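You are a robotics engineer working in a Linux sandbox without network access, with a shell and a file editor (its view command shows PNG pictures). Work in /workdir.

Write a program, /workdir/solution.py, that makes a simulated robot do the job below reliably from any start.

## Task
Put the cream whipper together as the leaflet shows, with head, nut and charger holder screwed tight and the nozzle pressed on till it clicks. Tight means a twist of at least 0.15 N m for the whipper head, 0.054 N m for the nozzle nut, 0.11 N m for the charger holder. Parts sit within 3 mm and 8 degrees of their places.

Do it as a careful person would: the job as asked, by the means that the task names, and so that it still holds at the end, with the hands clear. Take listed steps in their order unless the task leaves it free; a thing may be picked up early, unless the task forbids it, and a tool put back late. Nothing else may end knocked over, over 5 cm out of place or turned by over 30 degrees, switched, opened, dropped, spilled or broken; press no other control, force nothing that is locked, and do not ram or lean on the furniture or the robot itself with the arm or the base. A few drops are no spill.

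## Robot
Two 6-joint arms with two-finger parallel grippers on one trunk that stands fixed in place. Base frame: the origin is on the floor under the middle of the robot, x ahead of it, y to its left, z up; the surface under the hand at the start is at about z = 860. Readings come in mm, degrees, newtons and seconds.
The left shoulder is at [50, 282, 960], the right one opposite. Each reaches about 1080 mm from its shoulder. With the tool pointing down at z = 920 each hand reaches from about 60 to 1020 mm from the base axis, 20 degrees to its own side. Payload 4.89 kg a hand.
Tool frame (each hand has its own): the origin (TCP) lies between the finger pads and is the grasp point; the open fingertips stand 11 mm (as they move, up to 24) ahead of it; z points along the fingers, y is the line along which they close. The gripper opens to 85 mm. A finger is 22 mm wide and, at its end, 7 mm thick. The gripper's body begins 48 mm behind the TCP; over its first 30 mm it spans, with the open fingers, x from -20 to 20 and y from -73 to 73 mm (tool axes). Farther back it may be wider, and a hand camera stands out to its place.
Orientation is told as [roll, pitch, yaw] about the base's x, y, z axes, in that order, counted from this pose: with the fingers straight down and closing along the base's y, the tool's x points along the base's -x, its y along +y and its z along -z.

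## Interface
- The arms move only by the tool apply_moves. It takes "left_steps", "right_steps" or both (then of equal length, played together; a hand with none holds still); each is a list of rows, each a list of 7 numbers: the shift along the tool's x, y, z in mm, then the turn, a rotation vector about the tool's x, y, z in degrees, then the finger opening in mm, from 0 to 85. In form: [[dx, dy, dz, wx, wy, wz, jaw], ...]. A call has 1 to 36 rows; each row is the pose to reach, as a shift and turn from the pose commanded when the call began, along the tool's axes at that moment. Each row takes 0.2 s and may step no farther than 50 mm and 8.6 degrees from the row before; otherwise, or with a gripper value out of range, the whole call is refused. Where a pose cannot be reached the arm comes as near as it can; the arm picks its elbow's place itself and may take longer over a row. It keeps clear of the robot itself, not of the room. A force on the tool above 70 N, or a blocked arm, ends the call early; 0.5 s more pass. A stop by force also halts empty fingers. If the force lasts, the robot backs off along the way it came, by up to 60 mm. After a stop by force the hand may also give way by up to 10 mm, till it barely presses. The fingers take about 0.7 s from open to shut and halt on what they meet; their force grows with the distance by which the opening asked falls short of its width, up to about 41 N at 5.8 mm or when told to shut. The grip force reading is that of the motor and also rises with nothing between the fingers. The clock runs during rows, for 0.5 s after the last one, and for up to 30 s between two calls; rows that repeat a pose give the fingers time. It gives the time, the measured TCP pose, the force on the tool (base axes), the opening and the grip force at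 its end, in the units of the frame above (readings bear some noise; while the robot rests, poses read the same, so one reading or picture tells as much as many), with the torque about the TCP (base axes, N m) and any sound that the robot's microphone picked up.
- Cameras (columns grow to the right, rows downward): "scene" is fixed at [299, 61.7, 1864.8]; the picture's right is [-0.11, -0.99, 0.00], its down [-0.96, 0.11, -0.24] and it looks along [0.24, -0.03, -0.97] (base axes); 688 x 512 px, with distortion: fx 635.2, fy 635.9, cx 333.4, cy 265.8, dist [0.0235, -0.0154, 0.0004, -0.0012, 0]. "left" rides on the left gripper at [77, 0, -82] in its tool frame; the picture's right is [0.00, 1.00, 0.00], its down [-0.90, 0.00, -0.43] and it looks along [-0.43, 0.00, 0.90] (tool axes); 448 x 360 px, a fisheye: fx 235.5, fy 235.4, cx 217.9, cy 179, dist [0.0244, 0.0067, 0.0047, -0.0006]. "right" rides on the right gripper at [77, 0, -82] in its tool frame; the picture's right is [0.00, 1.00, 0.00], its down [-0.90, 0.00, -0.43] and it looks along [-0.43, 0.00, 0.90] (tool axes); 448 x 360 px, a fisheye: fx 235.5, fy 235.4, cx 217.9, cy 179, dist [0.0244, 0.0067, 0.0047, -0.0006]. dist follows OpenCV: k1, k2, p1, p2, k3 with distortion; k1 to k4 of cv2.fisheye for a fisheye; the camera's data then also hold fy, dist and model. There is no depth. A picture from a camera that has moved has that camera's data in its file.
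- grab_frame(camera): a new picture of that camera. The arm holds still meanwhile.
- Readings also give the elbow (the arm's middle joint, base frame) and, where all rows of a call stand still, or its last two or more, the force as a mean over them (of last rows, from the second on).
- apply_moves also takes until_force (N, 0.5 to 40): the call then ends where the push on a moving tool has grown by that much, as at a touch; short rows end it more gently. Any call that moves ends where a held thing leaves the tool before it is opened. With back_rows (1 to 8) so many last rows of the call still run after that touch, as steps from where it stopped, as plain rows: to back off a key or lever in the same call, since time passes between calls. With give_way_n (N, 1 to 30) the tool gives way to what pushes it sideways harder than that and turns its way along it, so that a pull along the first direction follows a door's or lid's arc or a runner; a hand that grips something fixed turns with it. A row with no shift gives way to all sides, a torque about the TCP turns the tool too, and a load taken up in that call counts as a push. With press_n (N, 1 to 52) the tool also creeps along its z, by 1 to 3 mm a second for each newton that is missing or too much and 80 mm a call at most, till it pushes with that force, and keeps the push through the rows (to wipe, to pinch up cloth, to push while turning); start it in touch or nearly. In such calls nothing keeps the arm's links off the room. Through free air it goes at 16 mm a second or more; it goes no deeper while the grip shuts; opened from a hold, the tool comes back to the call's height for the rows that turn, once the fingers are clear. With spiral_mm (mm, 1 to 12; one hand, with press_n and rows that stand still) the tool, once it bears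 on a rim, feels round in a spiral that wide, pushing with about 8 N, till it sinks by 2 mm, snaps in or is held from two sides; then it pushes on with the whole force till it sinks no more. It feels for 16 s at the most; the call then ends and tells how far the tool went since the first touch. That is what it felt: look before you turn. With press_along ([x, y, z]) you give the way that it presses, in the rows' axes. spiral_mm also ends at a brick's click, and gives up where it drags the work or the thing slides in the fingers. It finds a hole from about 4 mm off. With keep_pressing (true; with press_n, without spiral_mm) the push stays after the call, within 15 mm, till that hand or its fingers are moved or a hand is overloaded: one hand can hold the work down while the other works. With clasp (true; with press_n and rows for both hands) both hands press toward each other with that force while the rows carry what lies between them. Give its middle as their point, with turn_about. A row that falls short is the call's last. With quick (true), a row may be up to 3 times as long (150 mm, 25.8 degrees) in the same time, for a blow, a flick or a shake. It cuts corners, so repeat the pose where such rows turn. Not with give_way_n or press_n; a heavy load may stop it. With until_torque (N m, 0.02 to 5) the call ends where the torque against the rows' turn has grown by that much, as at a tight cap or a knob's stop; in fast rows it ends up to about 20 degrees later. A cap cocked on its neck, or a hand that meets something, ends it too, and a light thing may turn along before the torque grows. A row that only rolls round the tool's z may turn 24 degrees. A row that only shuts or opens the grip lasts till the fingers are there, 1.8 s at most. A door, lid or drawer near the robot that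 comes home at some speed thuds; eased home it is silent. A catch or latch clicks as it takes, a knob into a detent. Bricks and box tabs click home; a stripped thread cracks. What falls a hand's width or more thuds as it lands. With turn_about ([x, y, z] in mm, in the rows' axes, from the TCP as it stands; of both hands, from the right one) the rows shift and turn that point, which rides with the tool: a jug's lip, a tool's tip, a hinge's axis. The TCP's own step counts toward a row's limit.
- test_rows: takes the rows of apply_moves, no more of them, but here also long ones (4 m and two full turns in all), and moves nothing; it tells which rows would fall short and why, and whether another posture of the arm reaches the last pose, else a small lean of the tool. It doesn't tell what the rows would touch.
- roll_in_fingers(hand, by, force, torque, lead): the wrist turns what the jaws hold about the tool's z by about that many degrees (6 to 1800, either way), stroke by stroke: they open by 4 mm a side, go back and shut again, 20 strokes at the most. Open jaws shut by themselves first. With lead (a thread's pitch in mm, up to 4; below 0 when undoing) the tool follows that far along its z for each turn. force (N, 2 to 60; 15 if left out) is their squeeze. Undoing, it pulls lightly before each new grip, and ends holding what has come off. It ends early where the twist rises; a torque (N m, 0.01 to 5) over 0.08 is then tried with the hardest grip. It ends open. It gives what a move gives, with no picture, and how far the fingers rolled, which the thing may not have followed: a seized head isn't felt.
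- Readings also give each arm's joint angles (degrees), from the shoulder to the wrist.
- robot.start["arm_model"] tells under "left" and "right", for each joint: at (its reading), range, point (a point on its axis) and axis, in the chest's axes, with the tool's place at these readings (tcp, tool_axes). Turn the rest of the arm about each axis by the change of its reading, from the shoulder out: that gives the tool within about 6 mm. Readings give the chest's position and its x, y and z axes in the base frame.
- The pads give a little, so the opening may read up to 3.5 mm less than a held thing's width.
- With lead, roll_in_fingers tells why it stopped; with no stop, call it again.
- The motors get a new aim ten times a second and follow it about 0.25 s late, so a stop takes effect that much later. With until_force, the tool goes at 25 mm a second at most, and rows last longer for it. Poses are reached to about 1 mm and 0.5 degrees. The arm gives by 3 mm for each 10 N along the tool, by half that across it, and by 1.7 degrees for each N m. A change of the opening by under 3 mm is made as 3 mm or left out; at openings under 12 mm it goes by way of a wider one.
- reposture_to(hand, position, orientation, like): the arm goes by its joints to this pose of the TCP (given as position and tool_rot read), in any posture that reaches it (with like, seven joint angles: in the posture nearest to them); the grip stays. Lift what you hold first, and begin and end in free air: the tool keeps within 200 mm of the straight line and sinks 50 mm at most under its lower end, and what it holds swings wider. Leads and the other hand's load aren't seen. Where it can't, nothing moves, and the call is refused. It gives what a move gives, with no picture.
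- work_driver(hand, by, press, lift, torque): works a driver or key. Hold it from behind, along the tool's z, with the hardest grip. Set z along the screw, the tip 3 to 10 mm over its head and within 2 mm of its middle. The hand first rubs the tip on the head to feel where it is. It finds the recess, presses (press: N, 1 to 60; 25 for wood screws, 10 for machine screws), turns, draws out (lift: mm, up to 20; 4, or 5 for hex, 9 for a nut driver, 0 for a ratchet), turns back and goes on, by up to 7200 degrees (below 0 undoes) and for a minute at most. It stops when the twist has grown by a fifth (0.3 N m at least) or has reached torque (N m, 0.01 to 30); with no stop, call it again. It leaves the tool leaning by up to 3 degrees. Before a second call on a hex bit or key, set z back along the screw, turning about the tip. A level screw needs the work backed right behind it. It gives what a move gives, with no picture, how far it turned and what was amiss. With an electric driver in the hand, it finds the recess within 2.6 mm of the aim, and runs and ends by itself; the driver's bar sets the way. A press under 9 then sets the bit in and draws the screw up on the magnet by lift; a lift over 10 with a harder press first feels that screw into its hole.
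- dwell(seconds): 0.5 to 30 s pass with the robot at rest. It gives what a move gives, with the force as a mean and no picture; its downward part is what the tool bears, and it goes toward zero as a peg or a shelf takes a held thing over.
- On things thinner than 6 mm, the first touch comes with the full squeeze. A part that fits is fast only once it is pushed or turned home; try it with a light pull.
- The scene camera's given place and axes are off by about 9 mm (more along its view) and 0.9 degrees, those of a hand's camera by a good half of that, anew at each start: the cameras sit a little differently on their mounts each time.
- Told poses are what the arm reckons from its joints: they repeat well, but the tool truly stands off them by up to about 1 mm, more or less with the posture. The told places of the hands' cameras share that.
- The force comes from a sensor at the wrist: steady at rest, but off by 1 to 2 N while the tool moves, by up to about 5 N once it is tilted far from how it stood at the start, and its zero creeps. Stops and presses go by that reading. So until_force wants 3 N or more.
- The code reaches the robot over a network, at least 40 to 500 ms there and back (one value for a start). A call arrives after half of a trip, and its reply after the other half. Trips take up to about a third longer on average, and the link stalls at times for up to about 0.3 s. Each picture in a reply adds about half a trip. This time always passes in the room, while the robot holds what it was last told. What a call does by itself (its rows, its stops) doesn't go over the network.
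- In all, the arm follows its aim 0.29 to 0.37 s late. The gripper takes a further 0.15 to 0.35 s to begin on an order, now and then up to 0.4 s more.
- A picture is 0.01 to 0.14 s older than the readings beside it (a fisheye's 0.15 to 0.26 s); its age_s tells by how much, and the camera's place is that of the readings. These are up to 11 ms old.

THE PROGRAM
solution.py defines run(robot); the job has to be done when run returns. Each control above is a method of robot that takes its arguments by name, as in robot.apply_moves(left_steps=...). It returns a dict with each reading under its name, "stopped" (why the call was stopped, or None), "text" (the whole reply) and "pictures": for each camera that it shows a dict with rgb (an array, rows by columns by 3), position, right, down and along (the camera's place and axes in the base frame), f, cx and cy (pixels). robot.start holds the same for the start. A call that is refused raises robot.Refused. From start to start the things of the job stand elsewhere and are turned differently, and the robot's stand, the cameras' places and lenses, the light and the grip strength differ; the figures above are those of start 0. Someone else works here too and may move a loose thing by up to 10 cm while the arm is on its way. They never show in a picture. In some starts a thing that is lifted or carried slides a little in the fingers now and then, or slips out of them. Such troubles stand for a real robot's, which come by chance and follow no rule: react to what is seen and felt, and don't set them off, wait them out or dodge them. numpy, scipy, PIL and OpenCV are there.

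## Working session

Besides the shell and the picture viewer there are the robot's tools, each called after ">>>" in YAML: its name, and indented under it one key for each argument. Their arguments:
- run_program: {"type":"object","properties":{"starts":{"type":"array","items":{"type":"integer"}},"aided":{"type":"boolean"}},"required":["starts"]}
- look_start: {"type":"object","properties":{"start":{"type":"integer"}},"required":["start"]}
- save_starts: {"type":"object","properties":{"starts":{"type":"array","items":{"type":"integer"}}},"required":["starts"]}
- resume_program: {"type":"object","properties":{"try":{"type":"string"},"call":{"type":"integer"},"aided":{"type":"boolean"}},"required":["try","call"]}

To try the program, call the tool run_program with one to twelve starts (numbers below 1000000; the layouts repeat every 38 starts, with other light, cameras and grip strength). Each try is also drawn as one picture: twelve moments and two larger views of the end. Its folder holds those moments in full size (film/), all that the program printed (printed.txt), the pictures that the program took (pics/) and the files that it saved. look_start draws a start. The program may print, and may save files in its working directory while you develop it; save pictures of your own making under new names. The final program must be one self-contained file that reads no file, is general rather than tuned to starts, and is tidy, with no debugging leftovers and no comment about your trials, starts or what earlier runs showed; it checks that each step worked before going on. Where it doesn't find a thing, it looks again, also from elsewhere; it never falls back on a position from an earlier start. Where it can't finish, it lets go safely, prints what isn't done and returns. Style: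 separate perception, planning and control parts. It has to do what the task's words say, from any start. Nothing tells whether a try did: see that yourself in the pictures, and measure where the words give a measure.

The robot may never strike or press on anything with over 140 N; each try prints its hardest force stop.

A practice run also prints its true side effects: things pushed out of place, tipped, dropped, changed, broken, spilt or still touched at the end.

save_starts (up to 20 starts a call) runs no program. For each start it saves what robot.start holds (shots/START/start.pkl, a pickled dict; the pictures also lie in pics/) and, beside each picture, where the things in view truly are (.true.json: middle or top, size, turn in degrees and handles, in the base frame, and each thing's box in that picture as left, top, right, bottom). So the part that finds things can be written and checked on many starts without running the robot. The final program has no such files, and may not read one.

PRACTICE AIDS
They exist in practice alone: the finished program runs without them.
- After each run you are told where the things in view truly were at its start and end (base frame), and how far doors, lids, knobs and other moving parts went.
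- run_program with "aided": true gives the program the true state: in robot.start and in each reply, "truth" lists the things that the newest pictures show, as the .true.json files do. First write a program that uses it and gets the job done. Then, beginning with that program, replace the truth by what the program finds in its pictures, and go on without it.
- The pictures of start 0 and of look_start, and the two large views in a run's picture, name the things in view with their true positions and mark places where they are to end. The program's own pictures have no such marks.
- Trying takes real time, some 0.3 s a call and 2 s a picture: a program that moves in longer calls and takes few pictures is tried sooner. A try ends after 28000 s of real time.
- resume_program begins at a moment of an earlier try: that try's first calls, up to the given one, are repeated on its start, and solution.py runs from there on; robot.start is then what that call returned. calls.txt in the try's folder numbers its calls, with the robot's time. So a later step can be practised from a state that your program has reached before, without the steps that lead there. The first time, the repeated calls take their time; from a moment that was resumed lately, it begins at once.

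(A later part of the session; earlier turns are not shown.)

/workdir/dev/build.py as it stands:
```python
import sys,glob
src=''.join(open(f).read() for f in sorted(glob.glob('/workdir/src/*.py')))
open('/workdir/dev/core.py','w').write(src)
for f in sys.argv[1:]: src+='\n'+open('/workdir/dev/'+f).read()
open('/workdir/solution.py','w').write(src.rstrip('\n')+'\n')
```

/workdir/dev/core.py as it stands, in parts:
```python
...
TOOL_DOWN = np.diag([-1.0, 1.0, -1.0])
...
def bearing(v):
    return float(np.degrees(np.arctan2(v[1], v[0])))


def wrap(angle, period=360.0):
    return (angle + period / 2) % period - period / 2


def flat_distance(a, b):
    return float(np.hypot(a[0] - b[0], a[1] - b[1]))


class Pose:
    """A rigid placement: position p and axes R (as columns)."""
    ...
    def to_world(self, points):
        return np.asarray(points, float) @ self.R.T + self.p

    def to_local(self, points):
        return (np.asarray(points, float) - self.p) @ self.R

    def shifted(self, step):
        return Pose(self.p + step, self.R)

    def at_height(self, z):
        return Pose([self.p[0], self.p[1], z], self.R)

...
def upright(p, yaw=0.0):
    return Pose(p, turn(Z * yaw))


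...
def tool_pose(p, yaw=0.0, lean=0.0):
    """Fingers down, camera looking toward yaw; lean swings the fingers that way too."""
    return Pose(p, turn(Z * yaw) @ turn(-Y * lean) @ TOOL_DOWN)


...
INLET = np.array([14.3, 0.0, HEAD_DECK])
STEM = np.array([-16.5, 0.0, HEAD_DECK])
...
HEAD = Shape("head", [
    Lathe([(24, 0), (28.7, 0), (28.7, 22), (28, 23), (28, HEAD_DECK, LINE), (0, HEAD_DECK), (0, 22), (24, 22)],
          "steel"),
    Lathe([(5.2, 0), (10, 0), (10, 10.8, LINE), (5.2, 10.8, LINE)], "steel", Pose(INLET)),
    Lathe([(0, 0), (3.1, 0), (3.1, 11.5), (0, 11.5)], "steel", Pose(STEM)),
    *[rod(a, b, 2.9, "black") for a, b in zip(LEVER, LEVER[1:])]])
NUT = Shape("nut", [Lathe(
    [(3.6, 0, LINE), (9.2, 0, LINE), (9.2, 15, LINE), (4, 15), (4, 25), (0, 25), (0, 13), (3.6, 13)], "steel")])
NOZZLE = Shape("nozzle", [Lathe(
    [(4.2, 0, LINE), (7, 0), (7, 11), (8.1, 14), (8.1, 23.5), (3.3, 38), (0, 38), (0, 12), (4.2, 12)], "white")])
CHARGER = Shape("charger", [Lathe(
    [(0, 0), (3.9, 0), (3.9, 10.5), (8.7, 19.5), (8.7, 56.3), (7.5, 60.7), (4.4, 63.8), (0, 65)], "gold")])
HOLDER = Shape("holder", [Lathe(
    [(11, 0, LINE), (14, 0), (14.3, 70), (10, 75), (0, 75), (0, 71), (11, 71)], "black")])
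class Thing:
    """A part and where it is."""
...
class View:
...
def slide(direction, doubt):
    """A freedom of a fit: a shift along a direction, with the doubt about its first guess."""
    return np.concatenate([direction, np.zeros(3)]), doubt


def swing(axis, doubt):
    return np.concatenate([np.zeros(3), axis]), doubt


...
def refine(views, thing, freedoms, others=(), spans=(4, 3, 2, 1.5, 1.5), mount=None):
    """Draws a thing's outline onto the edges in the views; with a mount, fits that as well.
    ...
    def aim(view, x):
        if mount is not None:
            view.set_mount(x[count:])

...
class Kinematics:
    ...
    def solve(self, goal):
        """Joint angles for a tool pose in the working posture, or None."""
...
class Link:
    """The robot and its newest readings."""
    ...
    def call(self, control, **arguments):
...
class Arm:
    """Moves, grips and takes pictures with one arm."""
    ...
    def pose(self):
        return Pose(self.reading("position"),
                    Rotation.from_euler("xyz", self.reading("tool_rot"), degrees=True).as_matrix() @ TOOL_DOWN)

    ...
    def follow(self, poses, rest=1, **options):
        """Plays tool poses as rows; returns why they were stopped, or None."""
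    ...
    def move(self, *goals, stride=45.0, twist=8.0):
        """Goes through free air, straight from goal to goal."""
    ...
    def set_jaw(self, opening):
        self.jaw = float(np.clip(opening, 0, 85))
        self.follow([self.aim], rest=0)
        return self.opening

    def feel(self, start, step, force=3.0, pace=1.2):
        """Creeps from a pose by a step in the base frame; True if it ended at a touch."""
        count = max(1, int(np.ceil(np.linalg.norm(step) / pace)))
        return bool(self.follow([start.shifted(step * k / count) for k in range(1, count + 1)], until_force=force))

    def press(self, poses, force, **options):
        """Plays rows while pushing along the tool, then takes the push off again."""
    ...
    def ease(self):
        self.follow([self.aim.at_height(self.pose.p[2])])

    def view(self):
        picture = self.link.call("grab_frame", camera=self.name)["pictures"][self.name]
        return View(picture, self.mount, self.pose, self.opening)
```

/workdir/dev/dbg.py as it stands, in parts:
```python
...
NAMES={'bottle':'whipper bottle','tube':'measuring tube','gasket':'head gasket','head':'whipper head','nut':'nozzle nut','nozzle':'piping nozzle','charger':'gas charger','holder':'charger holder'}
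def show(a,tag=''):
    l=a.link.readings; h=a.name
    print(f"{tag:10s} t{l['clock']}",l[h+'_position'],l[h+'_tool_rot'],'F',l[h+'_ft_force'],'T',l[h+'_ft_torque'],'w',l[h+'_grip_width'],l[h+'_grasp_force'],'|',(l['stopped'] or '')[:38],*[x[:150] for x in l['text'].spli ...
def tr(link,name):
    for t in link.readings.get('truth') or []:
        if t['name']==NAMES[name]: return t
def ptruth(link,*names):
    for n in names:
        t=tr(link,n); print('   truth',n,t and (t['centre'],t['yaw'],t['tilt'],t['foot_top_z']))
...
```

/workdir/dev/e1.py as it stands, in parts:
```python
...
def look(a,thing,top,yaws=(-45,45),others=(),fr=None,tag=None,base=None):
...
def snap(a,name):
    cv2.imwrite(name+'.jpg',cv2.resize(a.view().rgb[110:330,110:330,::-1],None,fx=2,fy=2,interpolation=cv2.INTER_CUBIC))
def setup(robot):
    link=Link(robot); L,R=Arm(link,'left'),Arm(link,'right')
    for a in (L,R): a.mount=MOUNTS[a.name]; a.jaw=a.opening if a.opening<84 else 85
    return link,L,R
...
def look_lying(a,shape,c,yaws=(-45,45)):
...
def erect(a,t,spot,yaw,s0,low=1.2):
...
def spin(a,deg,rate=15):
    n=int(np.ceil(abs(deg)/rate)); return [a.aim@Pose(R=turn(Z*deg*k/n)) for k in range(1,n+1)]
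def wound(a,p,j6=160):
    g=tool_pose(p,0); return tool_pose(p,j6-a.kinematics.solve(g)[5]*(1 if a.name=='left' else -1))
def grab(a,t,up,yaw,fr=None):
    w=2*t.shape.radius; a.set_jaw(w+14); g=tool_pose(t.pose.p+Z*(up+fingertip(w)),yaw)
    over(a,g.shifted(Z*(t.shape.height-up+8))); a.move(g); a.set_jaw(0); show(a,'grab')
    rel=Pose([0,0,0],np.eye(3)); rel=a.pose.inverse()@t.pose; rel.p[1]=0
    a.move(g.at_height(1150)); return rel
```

View /workdir/dev/a.jpg

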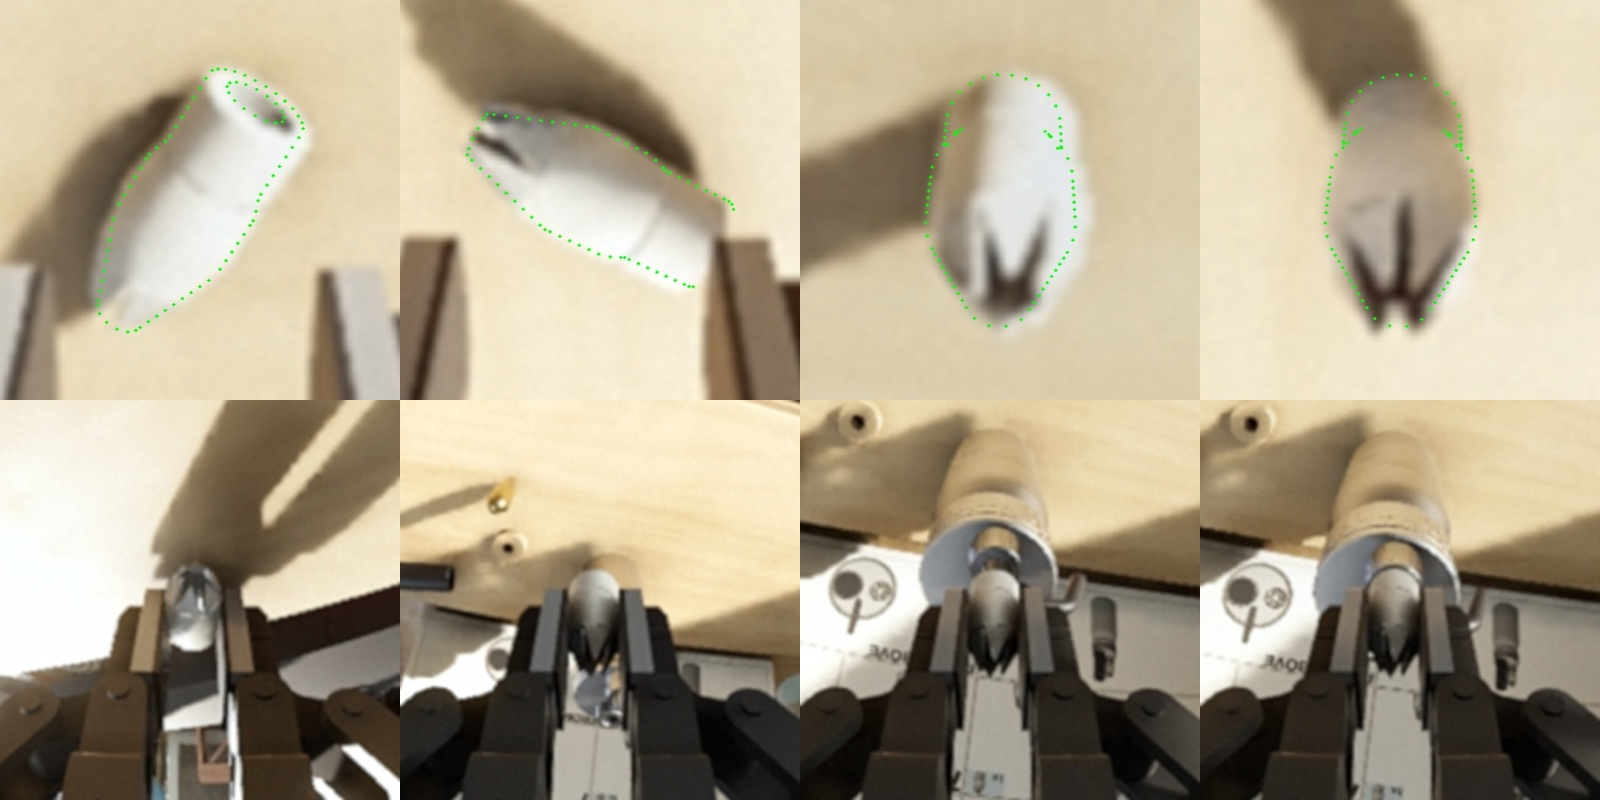

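```bash
cd /workdir && cat > dev/x.py <<'E'
def run(robot):
    link,L,R=setup(robot); a=R
    a.set_jaw(30); a.follow([a.aim.shifted(Z*45)]); a.aim=a.pose
    a.move(a.aim.at_height(1160),tool_pose([545,-138,1160],0))
    t=look(R,Thing(CHARGER,upright([545,-138,872])),937)
    rel=grab(a,t,38,0); print(rel.p); snap(a,'c0'); a.move(a.aim.at_height(1170))
    hp=upright([648.74,-48.2,997],-12.7); oth=[Thing(NUT,hp@Pose(STEM)),Thing(NOZZLE,hp@Pose(STEM+Z*16))]
    a.move(tool_pose([*hp.p[:2],1170],0)); vs=[]
    for y in (-60,0,60,120):
        a.move(tool_pose([*hp.p[:2],1160],y)); vs.append(a.view())
    h,s,_=refine(vs,Thing(HEAD,hp),[slide(X,5),slide(Y,5),slide(Z,.3),swing(Z,8)],oth); print(h.pose.p,h.pose.yaw,s)
    st=h.pose.to_world(INLET); print(st)
    g=tool_pose(st,h.pose.yaw); g=g.shifted(st+Z*13-(g@rel).p)
    a.move(g.at_height(1160),g.shifted(Z*6),g); show(a,'above'); snap(a,'c1'); ptruth(link,'charger')
    print(a.feel(g,-Z*18,force=4)); show(a,'touch'); print('foot',(a.pose@rel).p-st); snap(a,'c2'); ptruth(link,'charger','bottle')
    a.set_jaw(27); link.call('dwell',seconds=1); snap(a,'c3'); ptruth(link,'charger','bottle')
    a.move(a.aim.at_height(1170),tool_pose([641,-244,1170],0))
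    t=look_lying(R,HOLDER,[641,-244])
    t=erect(R,t,[500,-60],-120,20)
    R.set_jaw(50)
    t=look(R,t,947)
    rel=grab(a,t,58,0); print(rel.p); snap(a,'h0'); ptruth(link,'holder')
E
python3 dev/build.py dbg.py e1.py x.py
```

```text
(no output)
```

>>> resume_program:
  try: "runs/021_start0"
  call: 345
  aided: true

```text
start 0: the program ran to its end; ended at 744 s after 58 calls; force stops 0; side effects: cw holder is still touched; picture: runs/022_start0/film.png
truly, at the start (base frame, mm): whipper bottle middle [648.0, -42.0, 939.0], turned -42.0 degrees; measuring tube middle [496.0, -57.0, 898.0], turned -6.0 degrees; head gasket middle [586.0, 216.0, 892.0], turned -101.0 degrees; gas charger middle [545.0, -138.0, 904.0], turned -82.0 degrees; whipper head middle [635.0, 119.0, 894.0], turned 113.0 degrees; nozzle nut middle [454.0, -238.0, 881.0], turned 27.0 degrees; piping nozzle middle [469.0, -198.0, 880.0], turned 129.0 degrees; charger holder middle [636.0, -244.0, 886.0], turned -3.0 degrees; walnut middle [716.0, -358.0, 879.0], turned 132.0 degrees; walnut middle [712.0, -397.0, 880.0], turned 86.0 degrees; dairy board middle [594.0, -9.0, 875.0], turned -101.0 degrees; walnut middle [707.0, -436.0, 880.0], turned 101.0 degrees; walnut middle [767.0, -363.0, 880.0], turned 111.0 degrees
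truly, at the end (base frame, mm): whipper bottle middle [649.0, -48.0, 939.0], turned -74.0 degrees; gas charger middle [663.0, -51.0, 1059.0], turned -94.0 degrees; whipper head middle [651.0, -40.0, 1019.0], turned -12.0 degrees; nozzle nut middle [633.0, -44.0, 1040.0], turned -17.0 degrees; piping nozzle middle [633.0, -44.0, 1062.0], turned -101.0 degrees; charger holder middle [501.0, -59.0, 1106.0], turned -142.0 degrees; dairy board middle [594.0, -9.0, 875.0], turned -101.0 degrees; leaflet middle [834.0, -70.0, 993.0], turned -101.0 degrees; raclette cheese slice middle [635.0, 581.0, 868.0]; cheese plate middle [673.0, 573.0, 864.0], turned 79.0 degrees; raclette cheese slice middle [710.0, 566.0, 868.0]
truly, parts that move: linen drawer slides from 0 (shut) to 361 (open) mm: 0 at the start, 0 to 0 on the way, 0 at the end
look charger [ 545.08 -138.44  871.9 ] 0.0 [0.8  0.82]
grab       t664.9 [545.1, -138.1, 933.6] [0.1, 0.1, 0.1] F [-1.1, 0.3, 1.2] T [-0.01, -0.16, 0.01] w 17.7 41.1 | 
[-0.08  0.   61.7 ]
[648.9  -47.94 996.65] -11.932215937986559 [0.5  0.51 0.61 0.62]
[ 662.89  -50.9  1026.65]
above      t686.0 [663.4, -51.0, 1101.8] [-0.1, 0.1, -12.0] F [-0.8, 0.4, 0.0] T [-0.06, -0.1, 0.0] w 17.7 40.8 | 
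   truth charger ([663.0, -51.0, 1073.0], -94.0, 0, [1040.0, 1105.0])
True
touch      t689.8 [662.5, -50.9, 1088.4] [-0.1, 0.1, -11.9] F [-0.6, 0.6, 0.2] T [-0.09, -0.09, 0.01] w 17.7 40.6 | stopped in row 15 (right hand): the fo
foot [-0.44 -0.1   0.05]
   truth charger ([663.0, -51.0, 1059.0], -94.0, 0, [1027.0, 1092.0])
   truth bottle ([649.0, -48.0, 939.0], -74.0, 0, [872.0, 1007.0])
   truth charger ([663.0, -51.0, 1059.0], -94.0, 0, [1027.0, 1092.0])
   truth bottle ([649.0, -48.0, 939.0], -74.0, 0, [872.0, 1007.0])
lying holder [ 641.   -243.31  886.68] az -90.9 [0.56 0.57] [(-93, np.float64(0.35)), (84, np.float64(0.19)), (-80, np.float64(0.17)), (101, np.float64(0.16)), (118, np.float64(0.11))] [641.0, -244.0, 886.0]
picked     t708.1 [641.3, -247.0, 902.6] [0.1, -30.1, 89.2] F [0.0, -0.1, -0.6] T [0.1, -0.01, -0.02] w 26.9 40.5 | 
axis [ 0. -0.  1.]
above      t716.8 [491.9, -73.9, 915.7] [0.0, 60.1, -119.9] F [0.7, 1.4, -0.5] T [0.01, -0.01, -0.07] w 26.9 40.8 | 
   truth holder ([500.0, -59.0, 912.0], -142.0, 1, [874.0, 950.0])
True
down       t718.6 [492.0, -73.9, 913.1] [0.0, 60.1, -119.9] F [0.5, 2.0, 0.3] T [-0.07, -0.04, -0.15] w 26.9 40.7 | stopped in row 5 (right hand): the for
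[500.21 -60.09 871.97]
   truth holder ([501.0, -59.0, 909.0], -142.0, 0, [872.0, 947.0])
look holder [500.19 -58.69 871.76] 0.0 [0.65 0.77]
grab       t741.3 [499.9, -58.5, 953.5] [-0.2, 0.2, -0.1] F [-1.5, 0.2, 0.6] T [-0.01, -0.18, 0.01] w 28.8 40.9 | 
[-0.58  0.   81.74]
   truth holder ([501.0, -59.0, 1106.0], -142.0, 0, [1068.0, 1143.0])
```

```bash
cd /workdir && tail -1 runs/022_start0/calls.txt && cat > dev/x.py <<'E'
def run(robot):
    link,L,R=setup(robot); a=R; a.jaw=0.
    rel=Pose([-0.58,0,81.74],TOOL_DOWN); st=np.array([662.89,-50.9,1027])
    a.move(a.aim.at_height(1200))
    g=wound(a,st); g=g.shifted(st+Z*14-(g@rel).p)
    a.move(g.at_height(1200),g.shifted(Z*55)); snap(a,'h1'); ptruth(link,'holder','charger')
    print(a.feel(g.shifted(Z*55),-Z*70,force=4,pace=3)); show(a,'touch'); print('foot',(a.pose@rel).p-st); snap(a,'h2'); ptruth(link,'holder','bottle')
    for stroke in range(9):
        for i in range(2):
            s=a.press(spin(a,160,12),10,until_torque=.16); show(a,f'turn{i} {(a.pose@rel).p[2]-st[2]:.1f}')
            if s: break
        if s: print(s); break
        z=a.pose.p[2]; a.ease(); a.set_jaw(38); g=wound(a,[*st[:2],z])
        a.aim=a.pose; a.follow(spin(a,-320,22)); a.move(g); a.view(); ptruth(link,'holder','bottle'); a.set_jaw(0); show(a,'regrip')
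    a.view(); ptruth(link,'head','bottle','holder','charger','nozzle')
E
python3 dev/build.py dbg.py e1.py x.py
```

```text
403 743.4 s grab_frame
```

>>> resume_program:
  try: "runs/022_start0"
  call: 403
  aided: true

```text
start 0: the program ran to its end; ended at 810 s after 31 calls; force stops 0; side effects: cw holder is still touched; picture: runs/023_start0/film.png
truly, at the start (base frame, mm): whipper bottle middle [648.0, -42.0, 939.0], turned -42.0 degrees; measuring tube middle [496.0, -57.0, 898.0], turned -6.0 degrees; head gasket middle [586.0, 216.0, 892.0], turned -101.0 degrees; gas charger middle [545.0, -138.0, 904.0], turned -82.0 degrees; whipper head middle [635.0, 119.0, 894.0], turned 113.0 degrees; nozzle nut middle [454.0, -238.0, 881.0], turned 27.0 degrees; piping nozzle middle [469.0, -198.0, 880.0], turned 129.0 degrees; charger holder middle [636.0, -244.0, 886.0], turned -3.0 degrees; walnut middle [716.0, -358.0, 879.0], turned 132.0 degrees; walnut middle [712.0, -397.0, 880.0], turned 86.0 degrees; dairy board middle [594.0, -9.0, 875.0], turned -101.0 degrees; walnut middle [707.0, -436.0, 880.0], turned 101.0 degrees; walnut middle [767.0, -363.0, 880.0], turned 111.0 degrees
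truly, at the end (base frame, mm): whipper bottle middle [649.0, -47.0, 939.0], turned -75.0 degrees; gas charger middle [662.0, -51.0, 1059.0], turned -94.0 degrees; whipper head middle [651.0, -40.0, 1019.0], turned -12.0 degrees; nozzle nut middle [633.0, -44.0, 1040.0], turned -17.0 degrees; piping nozzle middle [633.0, -44.0, 1062.0], turned -101.0 degrees; charger holder middle [663.0, -50.0, 1065.0], turned 44.0 degrees; leaflet middle [834.0, -70.0, 993.0], turned -101.0 degrees; dairy board middle [594.0, -9.0, 875.0], turned -101.0 degrees; juice glass middle [835.0, 205.0, 903.0], turned 79.0 degrees; walnut middle [716.0, -358.0, 879.0], turned 132.0 degrees; raclette cheese slice middle [635.0, 581.0, 868.0]; walnut middle [767.0, -363.0, 880.0], turned 111.0 degrees; walnut middle [802.0, -369.0, 879.0], turned 104.0 degrees; cheese plate middle [673.0, 573.0, 864.0], turned 79.0 degrees; walnut middle [712.0, -397.0, 880.0], turned 86.0 degrees; walnut middle [747.0, -404.0, 879.0], turned 122.0 degrees
 1135.0], 39.0, 0, [1097.0, 1172.0])
   truth charger ([663.0, -51.0, 1059.0], -94.0, 0, [1027.0, 1092.0])
True
touch      t756.3 [663.7, -51.3, 1114.4] [0.1, 0.2, -179.5] F [-1.5, -0.2, 0.6] T [0.01, -0.21, 0.02] w 28.8 41.0 | stopped in row 24 (right hand): the fo
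foot [ 0.52 -0.55  5.66]
   truth holder ([663.0, -51.0, 1071.0], 39.0, 0, [1033.0, 1108.0])
   truth bottle ([649.0, -48.0, 939.0], -75.0, 0, [872.0, 1007.0])
turn0 4.8  t760.3 [663.8, -51.2, 1113.5] [-0.2, -0.2, 20.6] F [-2.1, -0.4, 9.5] T [-0.12, -0.26, 0.02] w 28.8 40.6 | 
turn1 3.8  t764.1 [663.5, -50.7, 1112.5] [0.3, 0.4, -139.4] F [-1.6, 0.6, 7.9] T [-0.14, -0.14, 0.02] w 28.8 41.1 | 
   truth holder ([663.0, -51.0, 1069.0], 78.0, 0, [1031.0, 1106.0])
   truth bottle ([650.0, -48.0, 939.0], -75.0, 0, [872.0, 1007.0])
regrip     t773.5 [662.7, -51.4, 1112.7] [-0.1, 0.2, -179.5] F [-1.2, 1.4, 0.3] T [-0.13, -0.18, 0.0] w 28.3 40.9 | 
turn0 3.0  t777.2 [663.2, -51.3, 1111.7] [-0.2, -0.4, 20.8] F [-1.2, 0.8, 10.4] T [-0.1, -0.09, 0.02] w 28.3 40.7 | 
turn1 2.2  t781.0 [662.7, -51.8, 1110.9] [0.2, 0.1, -139.4] F [-1.0, 1.0, 8.1] T [-0.12, -0.01, 0.04] w 28.3 41.0 | 
   truth holder ([663.0, -51.0, 1067.0], 118.0, 0, [1030.0, 1105.0])
   truth bottle ([650.0, -48.0, 939.0], -76.0, 0, [872.0, 1007.0])
regrip     t790.3 [663.5, -51.0, 1111.6] [-0.5, 0.3, -179.4] F [-1.9, -0.3, 0.4] T [-0.02, -0.23, 0.0] w 28.3 40.8 | 
turn0 1.7  t794.0 [663.3, -50.8, 1110.4] [-0.2, -0.4, 20.8] F [-2.1, -1.3, 9.8] T [-0.39, -0.27, 0.01] w 28.8 40.9 | 
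turn1 0.8  t797.8 [663.3, -50.8, 1109.5] [0.1, 0.2, -139.4] F [-2.8, 0.0, 9.6] T [-0.15, -0.21, 0.03] w 28.8 40.5 | 
   truth holder ([663.0, -51.0, 1065.0], 158.0, 0, [1028.0, 1103.0])
   truth bottle ([650.0, -48.0, 939.0], -76.0, 0, [872.0, 1007.0])
regrip     t807.3 [663.2, -50.6, 1109.2] [-0.1, -0.1, -179.3] F [-1.9, -0.3, -0.1] T [-0.04, -0.24, 0.0] w 28.8 40.9 | 
turn0 -0.2 t810.2 [662.6, -50.4, 1108.5] [0.0, -0.2, 66.7] F [-2.9, 0.4, -0.4] T [-0.06, -0.24, 0.0] w 28.8 41.0 | stopped in row 12 (right hand): the to
stopped in row 12 (right hand): the torque grew by the amount asked; the commanded pose is now the measured one
   truth head ([651.0, -40.0, 1019.0], -12.0, 0, [997.0, 1041.0])
   truth bottle ([649.0, -47.0, 939.0], -75.0, 0, [872.0, 1007.0])
   truth holder ([663.0, -50.0, 1065.0], 44.0, 0, [1027.0, 1102.0])
   truth charger ([663.0, -51.0, 1059.0], -94.0, 1, [1027.0, 1092.0])
   truth nozzle ([633.0, -44.0, 1062.0], -101.0, 0, [1043.0, 1081.0])
```

```bash
cd /workdir && head -5 runs/016_start0/printed.txt | cut -c1-140; tail -1 runs/023_start0/calls.txt
cat > dev/x.py <<'E'
def run(robot):
    link,L,R=setup(robot); a=R; a.jaw=0.
    for i in range(14):
        s=a.press(spin(a,4,4),15 if i<7 else 22,rest=1); show(a,f'turn{i}')
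        if i%4==1: a.view(); ptruth(link,'holder','head','bottle')
    a.ease(); a.set_jaw(40); a.follow([a.aim.shifted(Z*45)]); a.view(); ptruth(link,'holder','head','bottle')
E
python3 dev/build.py dbg.py e1.py x.py
```

```text
turn0      t330.8 [648.6, -41.6, 1022.1] [0.1, -0.3, -62.3] F [-2.7, -0.8, 20.3] T [0.13, 0.0, -0.02] w 58.0 40.6 | 
turn1      t332.2 [648.5, -42.1, 1022.0] [0.3, -0.1, -65.3] F [-2.9, 0.5, 20.2] T [-0.01, 0.04, 0.0] w 58.0 41.2 | 
turn2      t333.5 [648.8, -41.6, 1022.0] [0.2, -0.3, -67.9] F [-2.4, -0.1, 20.2] T [0.05, 0.02, 0.03] w 58.0 41.1 | 
turn3      t334.9 [648.9, -41.6, 1022.0] [0.1, -0.2, -70.9] F [-2.5, -0.1, 20.3] T [0.08, 0.02, 0.1] w 58.0 40.2 | 
turn4      t336.3 [649.0, -41.9, 1021.9] [0.2, 0.1, -73.7] F [-2.3, 0.5, 20.4] T [0.08, 0.06, 0.16] w 58.0 40.5 | 
434 810.4 s grab_frame
```

>>> resume_program:
  try: "runs/023_start0"
  call: 434
  aided: true

```text
start 0: the program ran to its end; ended at 832 s after 22 calls; force stops 0; side effects: none; picture: runs/024_start0/film.png
truly, at the start (base frame, mm): whipper bottle middle [648.0, -42.0, 939.0], turned -42.0 degrees; measuring tube middle [496.0, -57.0, 898.0], turned -6.0 degrees; head gasket middle [586.0, 216.0, 892.0], turned -101.0 degrees; gas charger middle [545.0, -138.0, 904.0], turned -82.0 degrees; whipper head middle [635.0, 119.0, 894.0], turned 113.0 degrees; nozzle nut middle [454.0, -238.0, 881.0], turned 27.0 degrees; piping nozzle middle [469.0, -198.0, 880.0], turned 129.0 degrees; charger holder middle [636.0, -244.0, 886.0], turned -3.0 degrees; walnut middle [716.0, -358.0, 879.0], turned 132.0 degrees; walnut middle [712.0, -397.0, 880.0], turned 86.0 degrees; dairy board middle [594.0, -9.0, 875.0], turned -101.0 degrees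; walnut middle [707.0, -436.0, 880.0], turned 101.0 degrees; walnut middle [767.0, -363.0, 880.0], turned 111.0 degrees
truly, at the end (base frame, mm): whipper bottle middle [655.0, -40.0, 939.0], turned -108.0 degrees; gas charger middle [663.0, -51.0, 1059.0], turned -133.0 degrees; whipper head middle [662.0, -35.0, 1019.0], turned -51.0 degrees; nozzle nut middle [645.0, -27.0, 1040.0], turned -57.0 degrees; piping nozzle middle [645.0, -27.0, 1062.0], turned -140.0 degrees; charger holder middle [664.0, -51.0, 1065.0], turned 0.0 degrees; leaflet middle [834.0, -70.0, 993.0], turned -101.0 degrees; dairy board middle [594.0, -9.0, 875.0], turned -101.0 degrees; raclette cheese slice middle [635.0, 581.0, 868.0]; juice glass middle [835.0, 205.0, 903.0], turned 79.0 degrees; walnut middle [716.0, -358.0, 879.0], turned 132.0 degrees; cheese plate middle [673.0, 573.0, 864.0], turned 79.0 degrees; walnut middle [767.0, -363.0, 880.0], turned 111.0 degrees; raclette cheese slice middle [710.0, 566.0, 868.0]; walnut middle [802.0, -369.0, 879.0], turned 104.0 degrees; walnut middle [712.0, -397.0, 880.0], turned 86.0 degrees
3, 1108.3] [-0.3, -0.5, 59.4] F [-1.7, 0.7, 15.2] T [0.02, -0.03, 0.13] w 28.8 40.8 | 
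   truth holder ([663.0, -50.0, 1065.0], 37.0, 0, [1027.0, 1102.0])
   truth head ([652.0, -39.0, 1019.0], -16.0, 0, [997.0, 1041.0])
   truth bottle ([650.0, -46.0, 939.0], -78.0, 0, [872.0, 1007.0])
turn2      t814.1 [663.3, -50.3, 1108.3] [-0.2, -0.6, 55.4] F [-1.9, 1.6, 14.9] T [-0.19, -0.22, 0.13] w 28.8 41.0 | 
turn3      t815.3 [663.8, -50.6, 1108.2] [-0.2, -0.4, 51.6] F [-1.5, 0.8, 14.8] T [-0.25, -0.21, 0.21] w 28.8 41.4 | 
turn4      t816.5 [663.9, -50.6, 1108.2] [-0.1, -0.6, 47.7] F [-2.0, 0.4, 14.9] T [-0.1, -0.25, 0.28] w 28.8 40.9 | 
turn5      t817.6 [663.9, -51.2, 1107.9] [-0.1, -0.4, 43.7] F [-2.2, -0.1, 14.9] T [-0.3, -0.21, 0.24] w 28.8 40.9 | 
   truth holder ([664.0, -51.0, 1065.0], 22.0, 0, [1027.0, 1102.0])
   truth head ([656.0, -37.0, 1019.0], -28.0, 0, [997.0, 1041.0])
   truth bottle ([652.0, -45.0, 939.0], -88.0, 0, [872.0, 1007.0])
turn6      t819.0 [663.4, -51.1, 1107.9] [0.0, -0.6, 39.5] F [-2.8, 0.2, 14.8] T [-0.1, -0.22, 0.19] w 28.8 41.0 | 
turn7      t820.1 [663.6, -50.7, 1107.6] [0.0, -0.8, 35.8] F [-3.0, -0.3, 20.3] T [0.02, -0.25, 0.23] w 28.8 40.9 | 
turn8      t821.3 [663.8, -50.6, 1106.8] [0.0, -0.7, 31.7] F [-2.8, -0.1, 20.9] T [-0.08, -0.14, 0.26] w 28.8 41.3 | 
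turn9      t822.5 [663.9, -50.5, 1106.5] [0.1, -1.0, 27.5] F [-2.5, 1.6, 21.5] T [-0.01, -0.27, 0.24] w 28.1 40.9 | 
   truth holder ([664.0, -50.0, 1065.0], 10.0, 0, [1027.0, 1102.0])
   truth head ([659.0, -35.0, 1019.0], -40.0, 0, [997.0, 1041.0])
   truth bottle ([653.0, -41.0, 939.0], -98.0, 0, [872.0, 1007.0])
turn10     t823.8 [663.7, -50.3, 1106.4] [-0.1, -1.1, 23.7] F [-0.7, 1.6, 22.5] T [0.04, -0.35, 0.23] w 28.1 40.5 | 
turn11     t825.0 [664.3, -51.0, 1106.3] [0.1, -1.0, 19.8] F [-1.0, 1.9, 22.6] T [-0.17, -0.28, 0.21] w 28.1 40.7 | 
turn12     t826.2 [664.1, -50.9, 1105.8] [0.1, -1.0, 15.8] F [-0.2, -0.3, 21.4] T [-0.15, -0.26, 0.4] w 28.3 40.6 | 
turn13     t827.4 [663.6, -51.2, 1105.6] [0.1, -0.8, 11.8] F [-0.2, -0.4, 20.7] T [-0.06, -0.17, 0.36] w 28.3 40.6 | 
   truth holder ([664.0, -51.0, 1065.0], 0.0, 0, [1027.0, 1102.0])
   truth head ([662.0, -35.0, 1019.0], -51.0, 0, [997.0, 1041.0])
   truth bottle ([655.0, -40.0, 939.0], -108.0, 0, [872.0, 1007.0])
   truth holder ([664.0, -51.0, 1065.0], 0.0, 0, [1027.0, 1102.0])
   truth head ([662.0, -35.0, 1019.0], -51.0, 0, [997.0, 1041.0])
   truth bottle ([655.0, -40.0, 939.0], -108.0, 0, [872.0, 1007.0])
```

```bash
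cd /workdir && cat > dev/x.py <<'E'
def run(robot):
    link,L,R=setup(robot); a=R; a.jaw=0.
    for i in range(12):
        s=a.press(spin(a,4,4),10 if i<6 else 20,rest=1); l=link.readings; print(i,a.pose.p[2],l['right_tool_rot'][2],a.pushed,a.twist,a.opening,'heard' in l['text'] and l['text'][-40:])
        if i%3==2: a.view(); print('    ',[tr(link,n)['yaw'] for n in ('nut','head','bottle')])
    a.ease(); a.set_jaw(30); a.follow([a.aim.shifted(Z*45)]); a.view()
E
python3 dev/build.py dbg.py e1.py x.py
```

```text
(no output)
```

>>> resume_program:
  try: "runs/020_start0"
  call: 289
  aided: true

```text
start 0: the program ran to its end; ended at 578 s after 20 calls; force stops 0; side effects: none; picture: runs/025_start0/film.png
truly, at the start (base frame, mm): whipper bottle middle [648.0, -42.0, 939.0], turned -42.0 degrees; measuring tube middle [496.0, -57.0, 898.0], turned -6.0 degrees; head gasket middle [586.0, 216.0, 892.0], turned -101.0 degrees; gas charger middle [545.0, -138.0, 904.0], turned -82.0 degrees; whipper head middle [635.0, 119.0, 894.0], turned 113.0 degrees; nozzle nut middle [454.0, -238.0, 881.0], turned 27.0 degrees; piping nozzle middle [469.0, -198.0, 880.0], turned 129.0 degrees; charger holder middle [636.0, -244.0, 886.0], turned -3.0 degrees; walnut middle [716.0, -358.0, 879.0], turned 132.0 degrees; walnut middle [712.0, -397.0, 880.0], turned 86.0 degrees; dairy board middle [594.0, -9.0, 875.0], turned -101.0 degrees; walnut middle [707.0, -436.0, 880.0], turned 101.0 degrees; walnut middle [767.0, -363.0, 880.0], turned 111.0 degrees
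truly, at the end (base frame, mm): whipper bottle middle [649.0, -53.0, 939.0], turned -91.0 degrees; gas charger middle [545.0, -138.0, 904.0], turned -82.0 degrees; whipper head middle [653.0, -46.0, 1019.0], turned -29.0 degrees; nozzle nut middle [634.0, -45.0, 1040.0], turned -39.0 degrees; piping nozzle middle [468.0, -199.0, 880.0], turned -138.0 degrees; charger holder middle [641.0, -244.0, 886.0], turned 1.0 degrees; dairy board middle [594.0, -9.0, 875.0], turned -101.0 degrees; leaflet middle [834.0, -70.0, 993.0], turned -101.0 degrees; juice glass middle [835.0, 205.0, 903.0], turned 79.0 degrees; raclette cheese slice middle [635.0, 581.0, 868.0]; walnut middle [716.0, -358.0, 879.0], turned 132.0 degrees; walnut middle [767.0, -363.0, 880.0], turned 111.0 degrees; cheese plate middle [673.0, 573.0, 864.0], turned 79.0 degrees; walnut middle [712.0, -397.0, 880.0], turned 86.0 degrees; raclette cheese slice middle [710.0, 566.0, 868.0]; walnut middle [747.0, -404.0, 879.0], turned 122.0 degrees
0 1058.2 -131.9 12.4 0.09 17.7 False
1 1058.0 -135.6 10.0 0.19 17.7 False
2 1058.0 -139.6 10.2 0.21 17.7 False
     [-26.0, -16.0, -78.0]
3 1057.9 -143.4 9.8 0.2 17.7 False
4 1057.8 -147.5 10.4 0.2 17.7 False
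5 1057.8 -151.5 9.5 0.23 17.7 False
     [-37.0, -27.0, -89.0]
6 1057.8 -153.2 13.5 0.2 17.7 False
7 1057.9 -153.4 13.2 0.04 17.7 False
8 1057.9 -153.5 14.2 0.03 17.7 False
     [-39.0, -29.0, -91.0]
9 1057.9 -153.5 13.7 0.01 17.7 False
10 1057.9 -153.5 14.0 0.0 17.7 False
11 1057.9 -153.5 13.9 0.01 17.7 False
     [-39.0, -29.0, -91.0]
```

```bash
cd /workdir && cat > dev/x.py <<'E'
def run(robot):
    link=Link(robot); L,R=Arm(link,'left'),Arm(link,'right'); data=[]; T={}
    def note():
        for t in link.readings.get('truth') or []: T[t['name']]=t
    def shot(a,tag):
        name=a.name if a else 'scene'
        pic=link.call('grab_frame',camera=name)['pictures'][name]; note()
        data.append(dict(tag=tag,arm=name,pic=pic,tool=a and (a.pose.p,a.pose.R),opening=a.opening if a else 0,truth={k:dict(v) for k,v in T.items()}))
    def home(a):
        s=1 if a.name=='left' else -1
        a.move(a.aim.at_height(max(1130,a.pose.p[2])),tool_pose([330,s*450,1200],0))
    def neutral(a,p):
        return a.kinematics.solve(tool_pose(p,0))[5]*(-1 if a.name=='left' else 1)
    def roll(a,yaw):
        d=bearing(-a.aim.R[:,0]); n=neutral(a,a.aim.p); d=wrap(d-n)-wrap(yaw-n)
        a.follow(spin(a,d,23))
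    note()
    try:
        home(L); home(R); shot(None,'scene')
        b=T['dairy board']; board=upright([*b['centre'][:2],872],b['yaw']); bp=np.array(T['whipper bottle']['centre'])
        for a,s in ((L,-1),(R,1)):
            for i,al in enumerate((330,200,65)):
                g=tool_pose(board.to_world([s*al,0,203]),board.yaw+90)
                a.move(*([g.at_height(1130)] if i==0 else []),g); shot(a,'survey')
            p=[*bp[:2],1042]; n=neutral(a,p); g=tool_pose(p,n); a.move(g.at_height(1075),g)
            for y in (0,-120,120):
                if y: roll(a,n+y)
                shot(a,'bottle')
            a.move(a.aim.at_height(1075))
            for k,nm in NAMES.items():
                t=T.get(nm)
                if k=='bottle' or t is None: continue
                c=np.array(t['centre'])
                if (board.to_local(c)[0]>0)!=(s>0): continue
                p=[*c[:2],t['foot_top_z'][1]+45]; n=board.yaw+90
                if flat_distance(c,bp)<150: p[2]=1045
                if flat_distance(c,T[NAMES['charger']]['centre'])<90: p[2]=max(p[2],965)
                g=tool_pose(p,n-50); a.move(a.aim.at_height(1075),g.at_height(1075),g); shot(a,k); roll(a,n+50); shot(a,k)
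            home(a)
        shot(None,'scene2')
    finally:
        pickle.dump(data,open('data.pkl','wb')); print(len(data))
E
python3 dev/build.py dbg.py e1.py x.py; df -h /workdir | tail -1
```

```text
/dev/vda        252G  1.6G   80G   2% /
```

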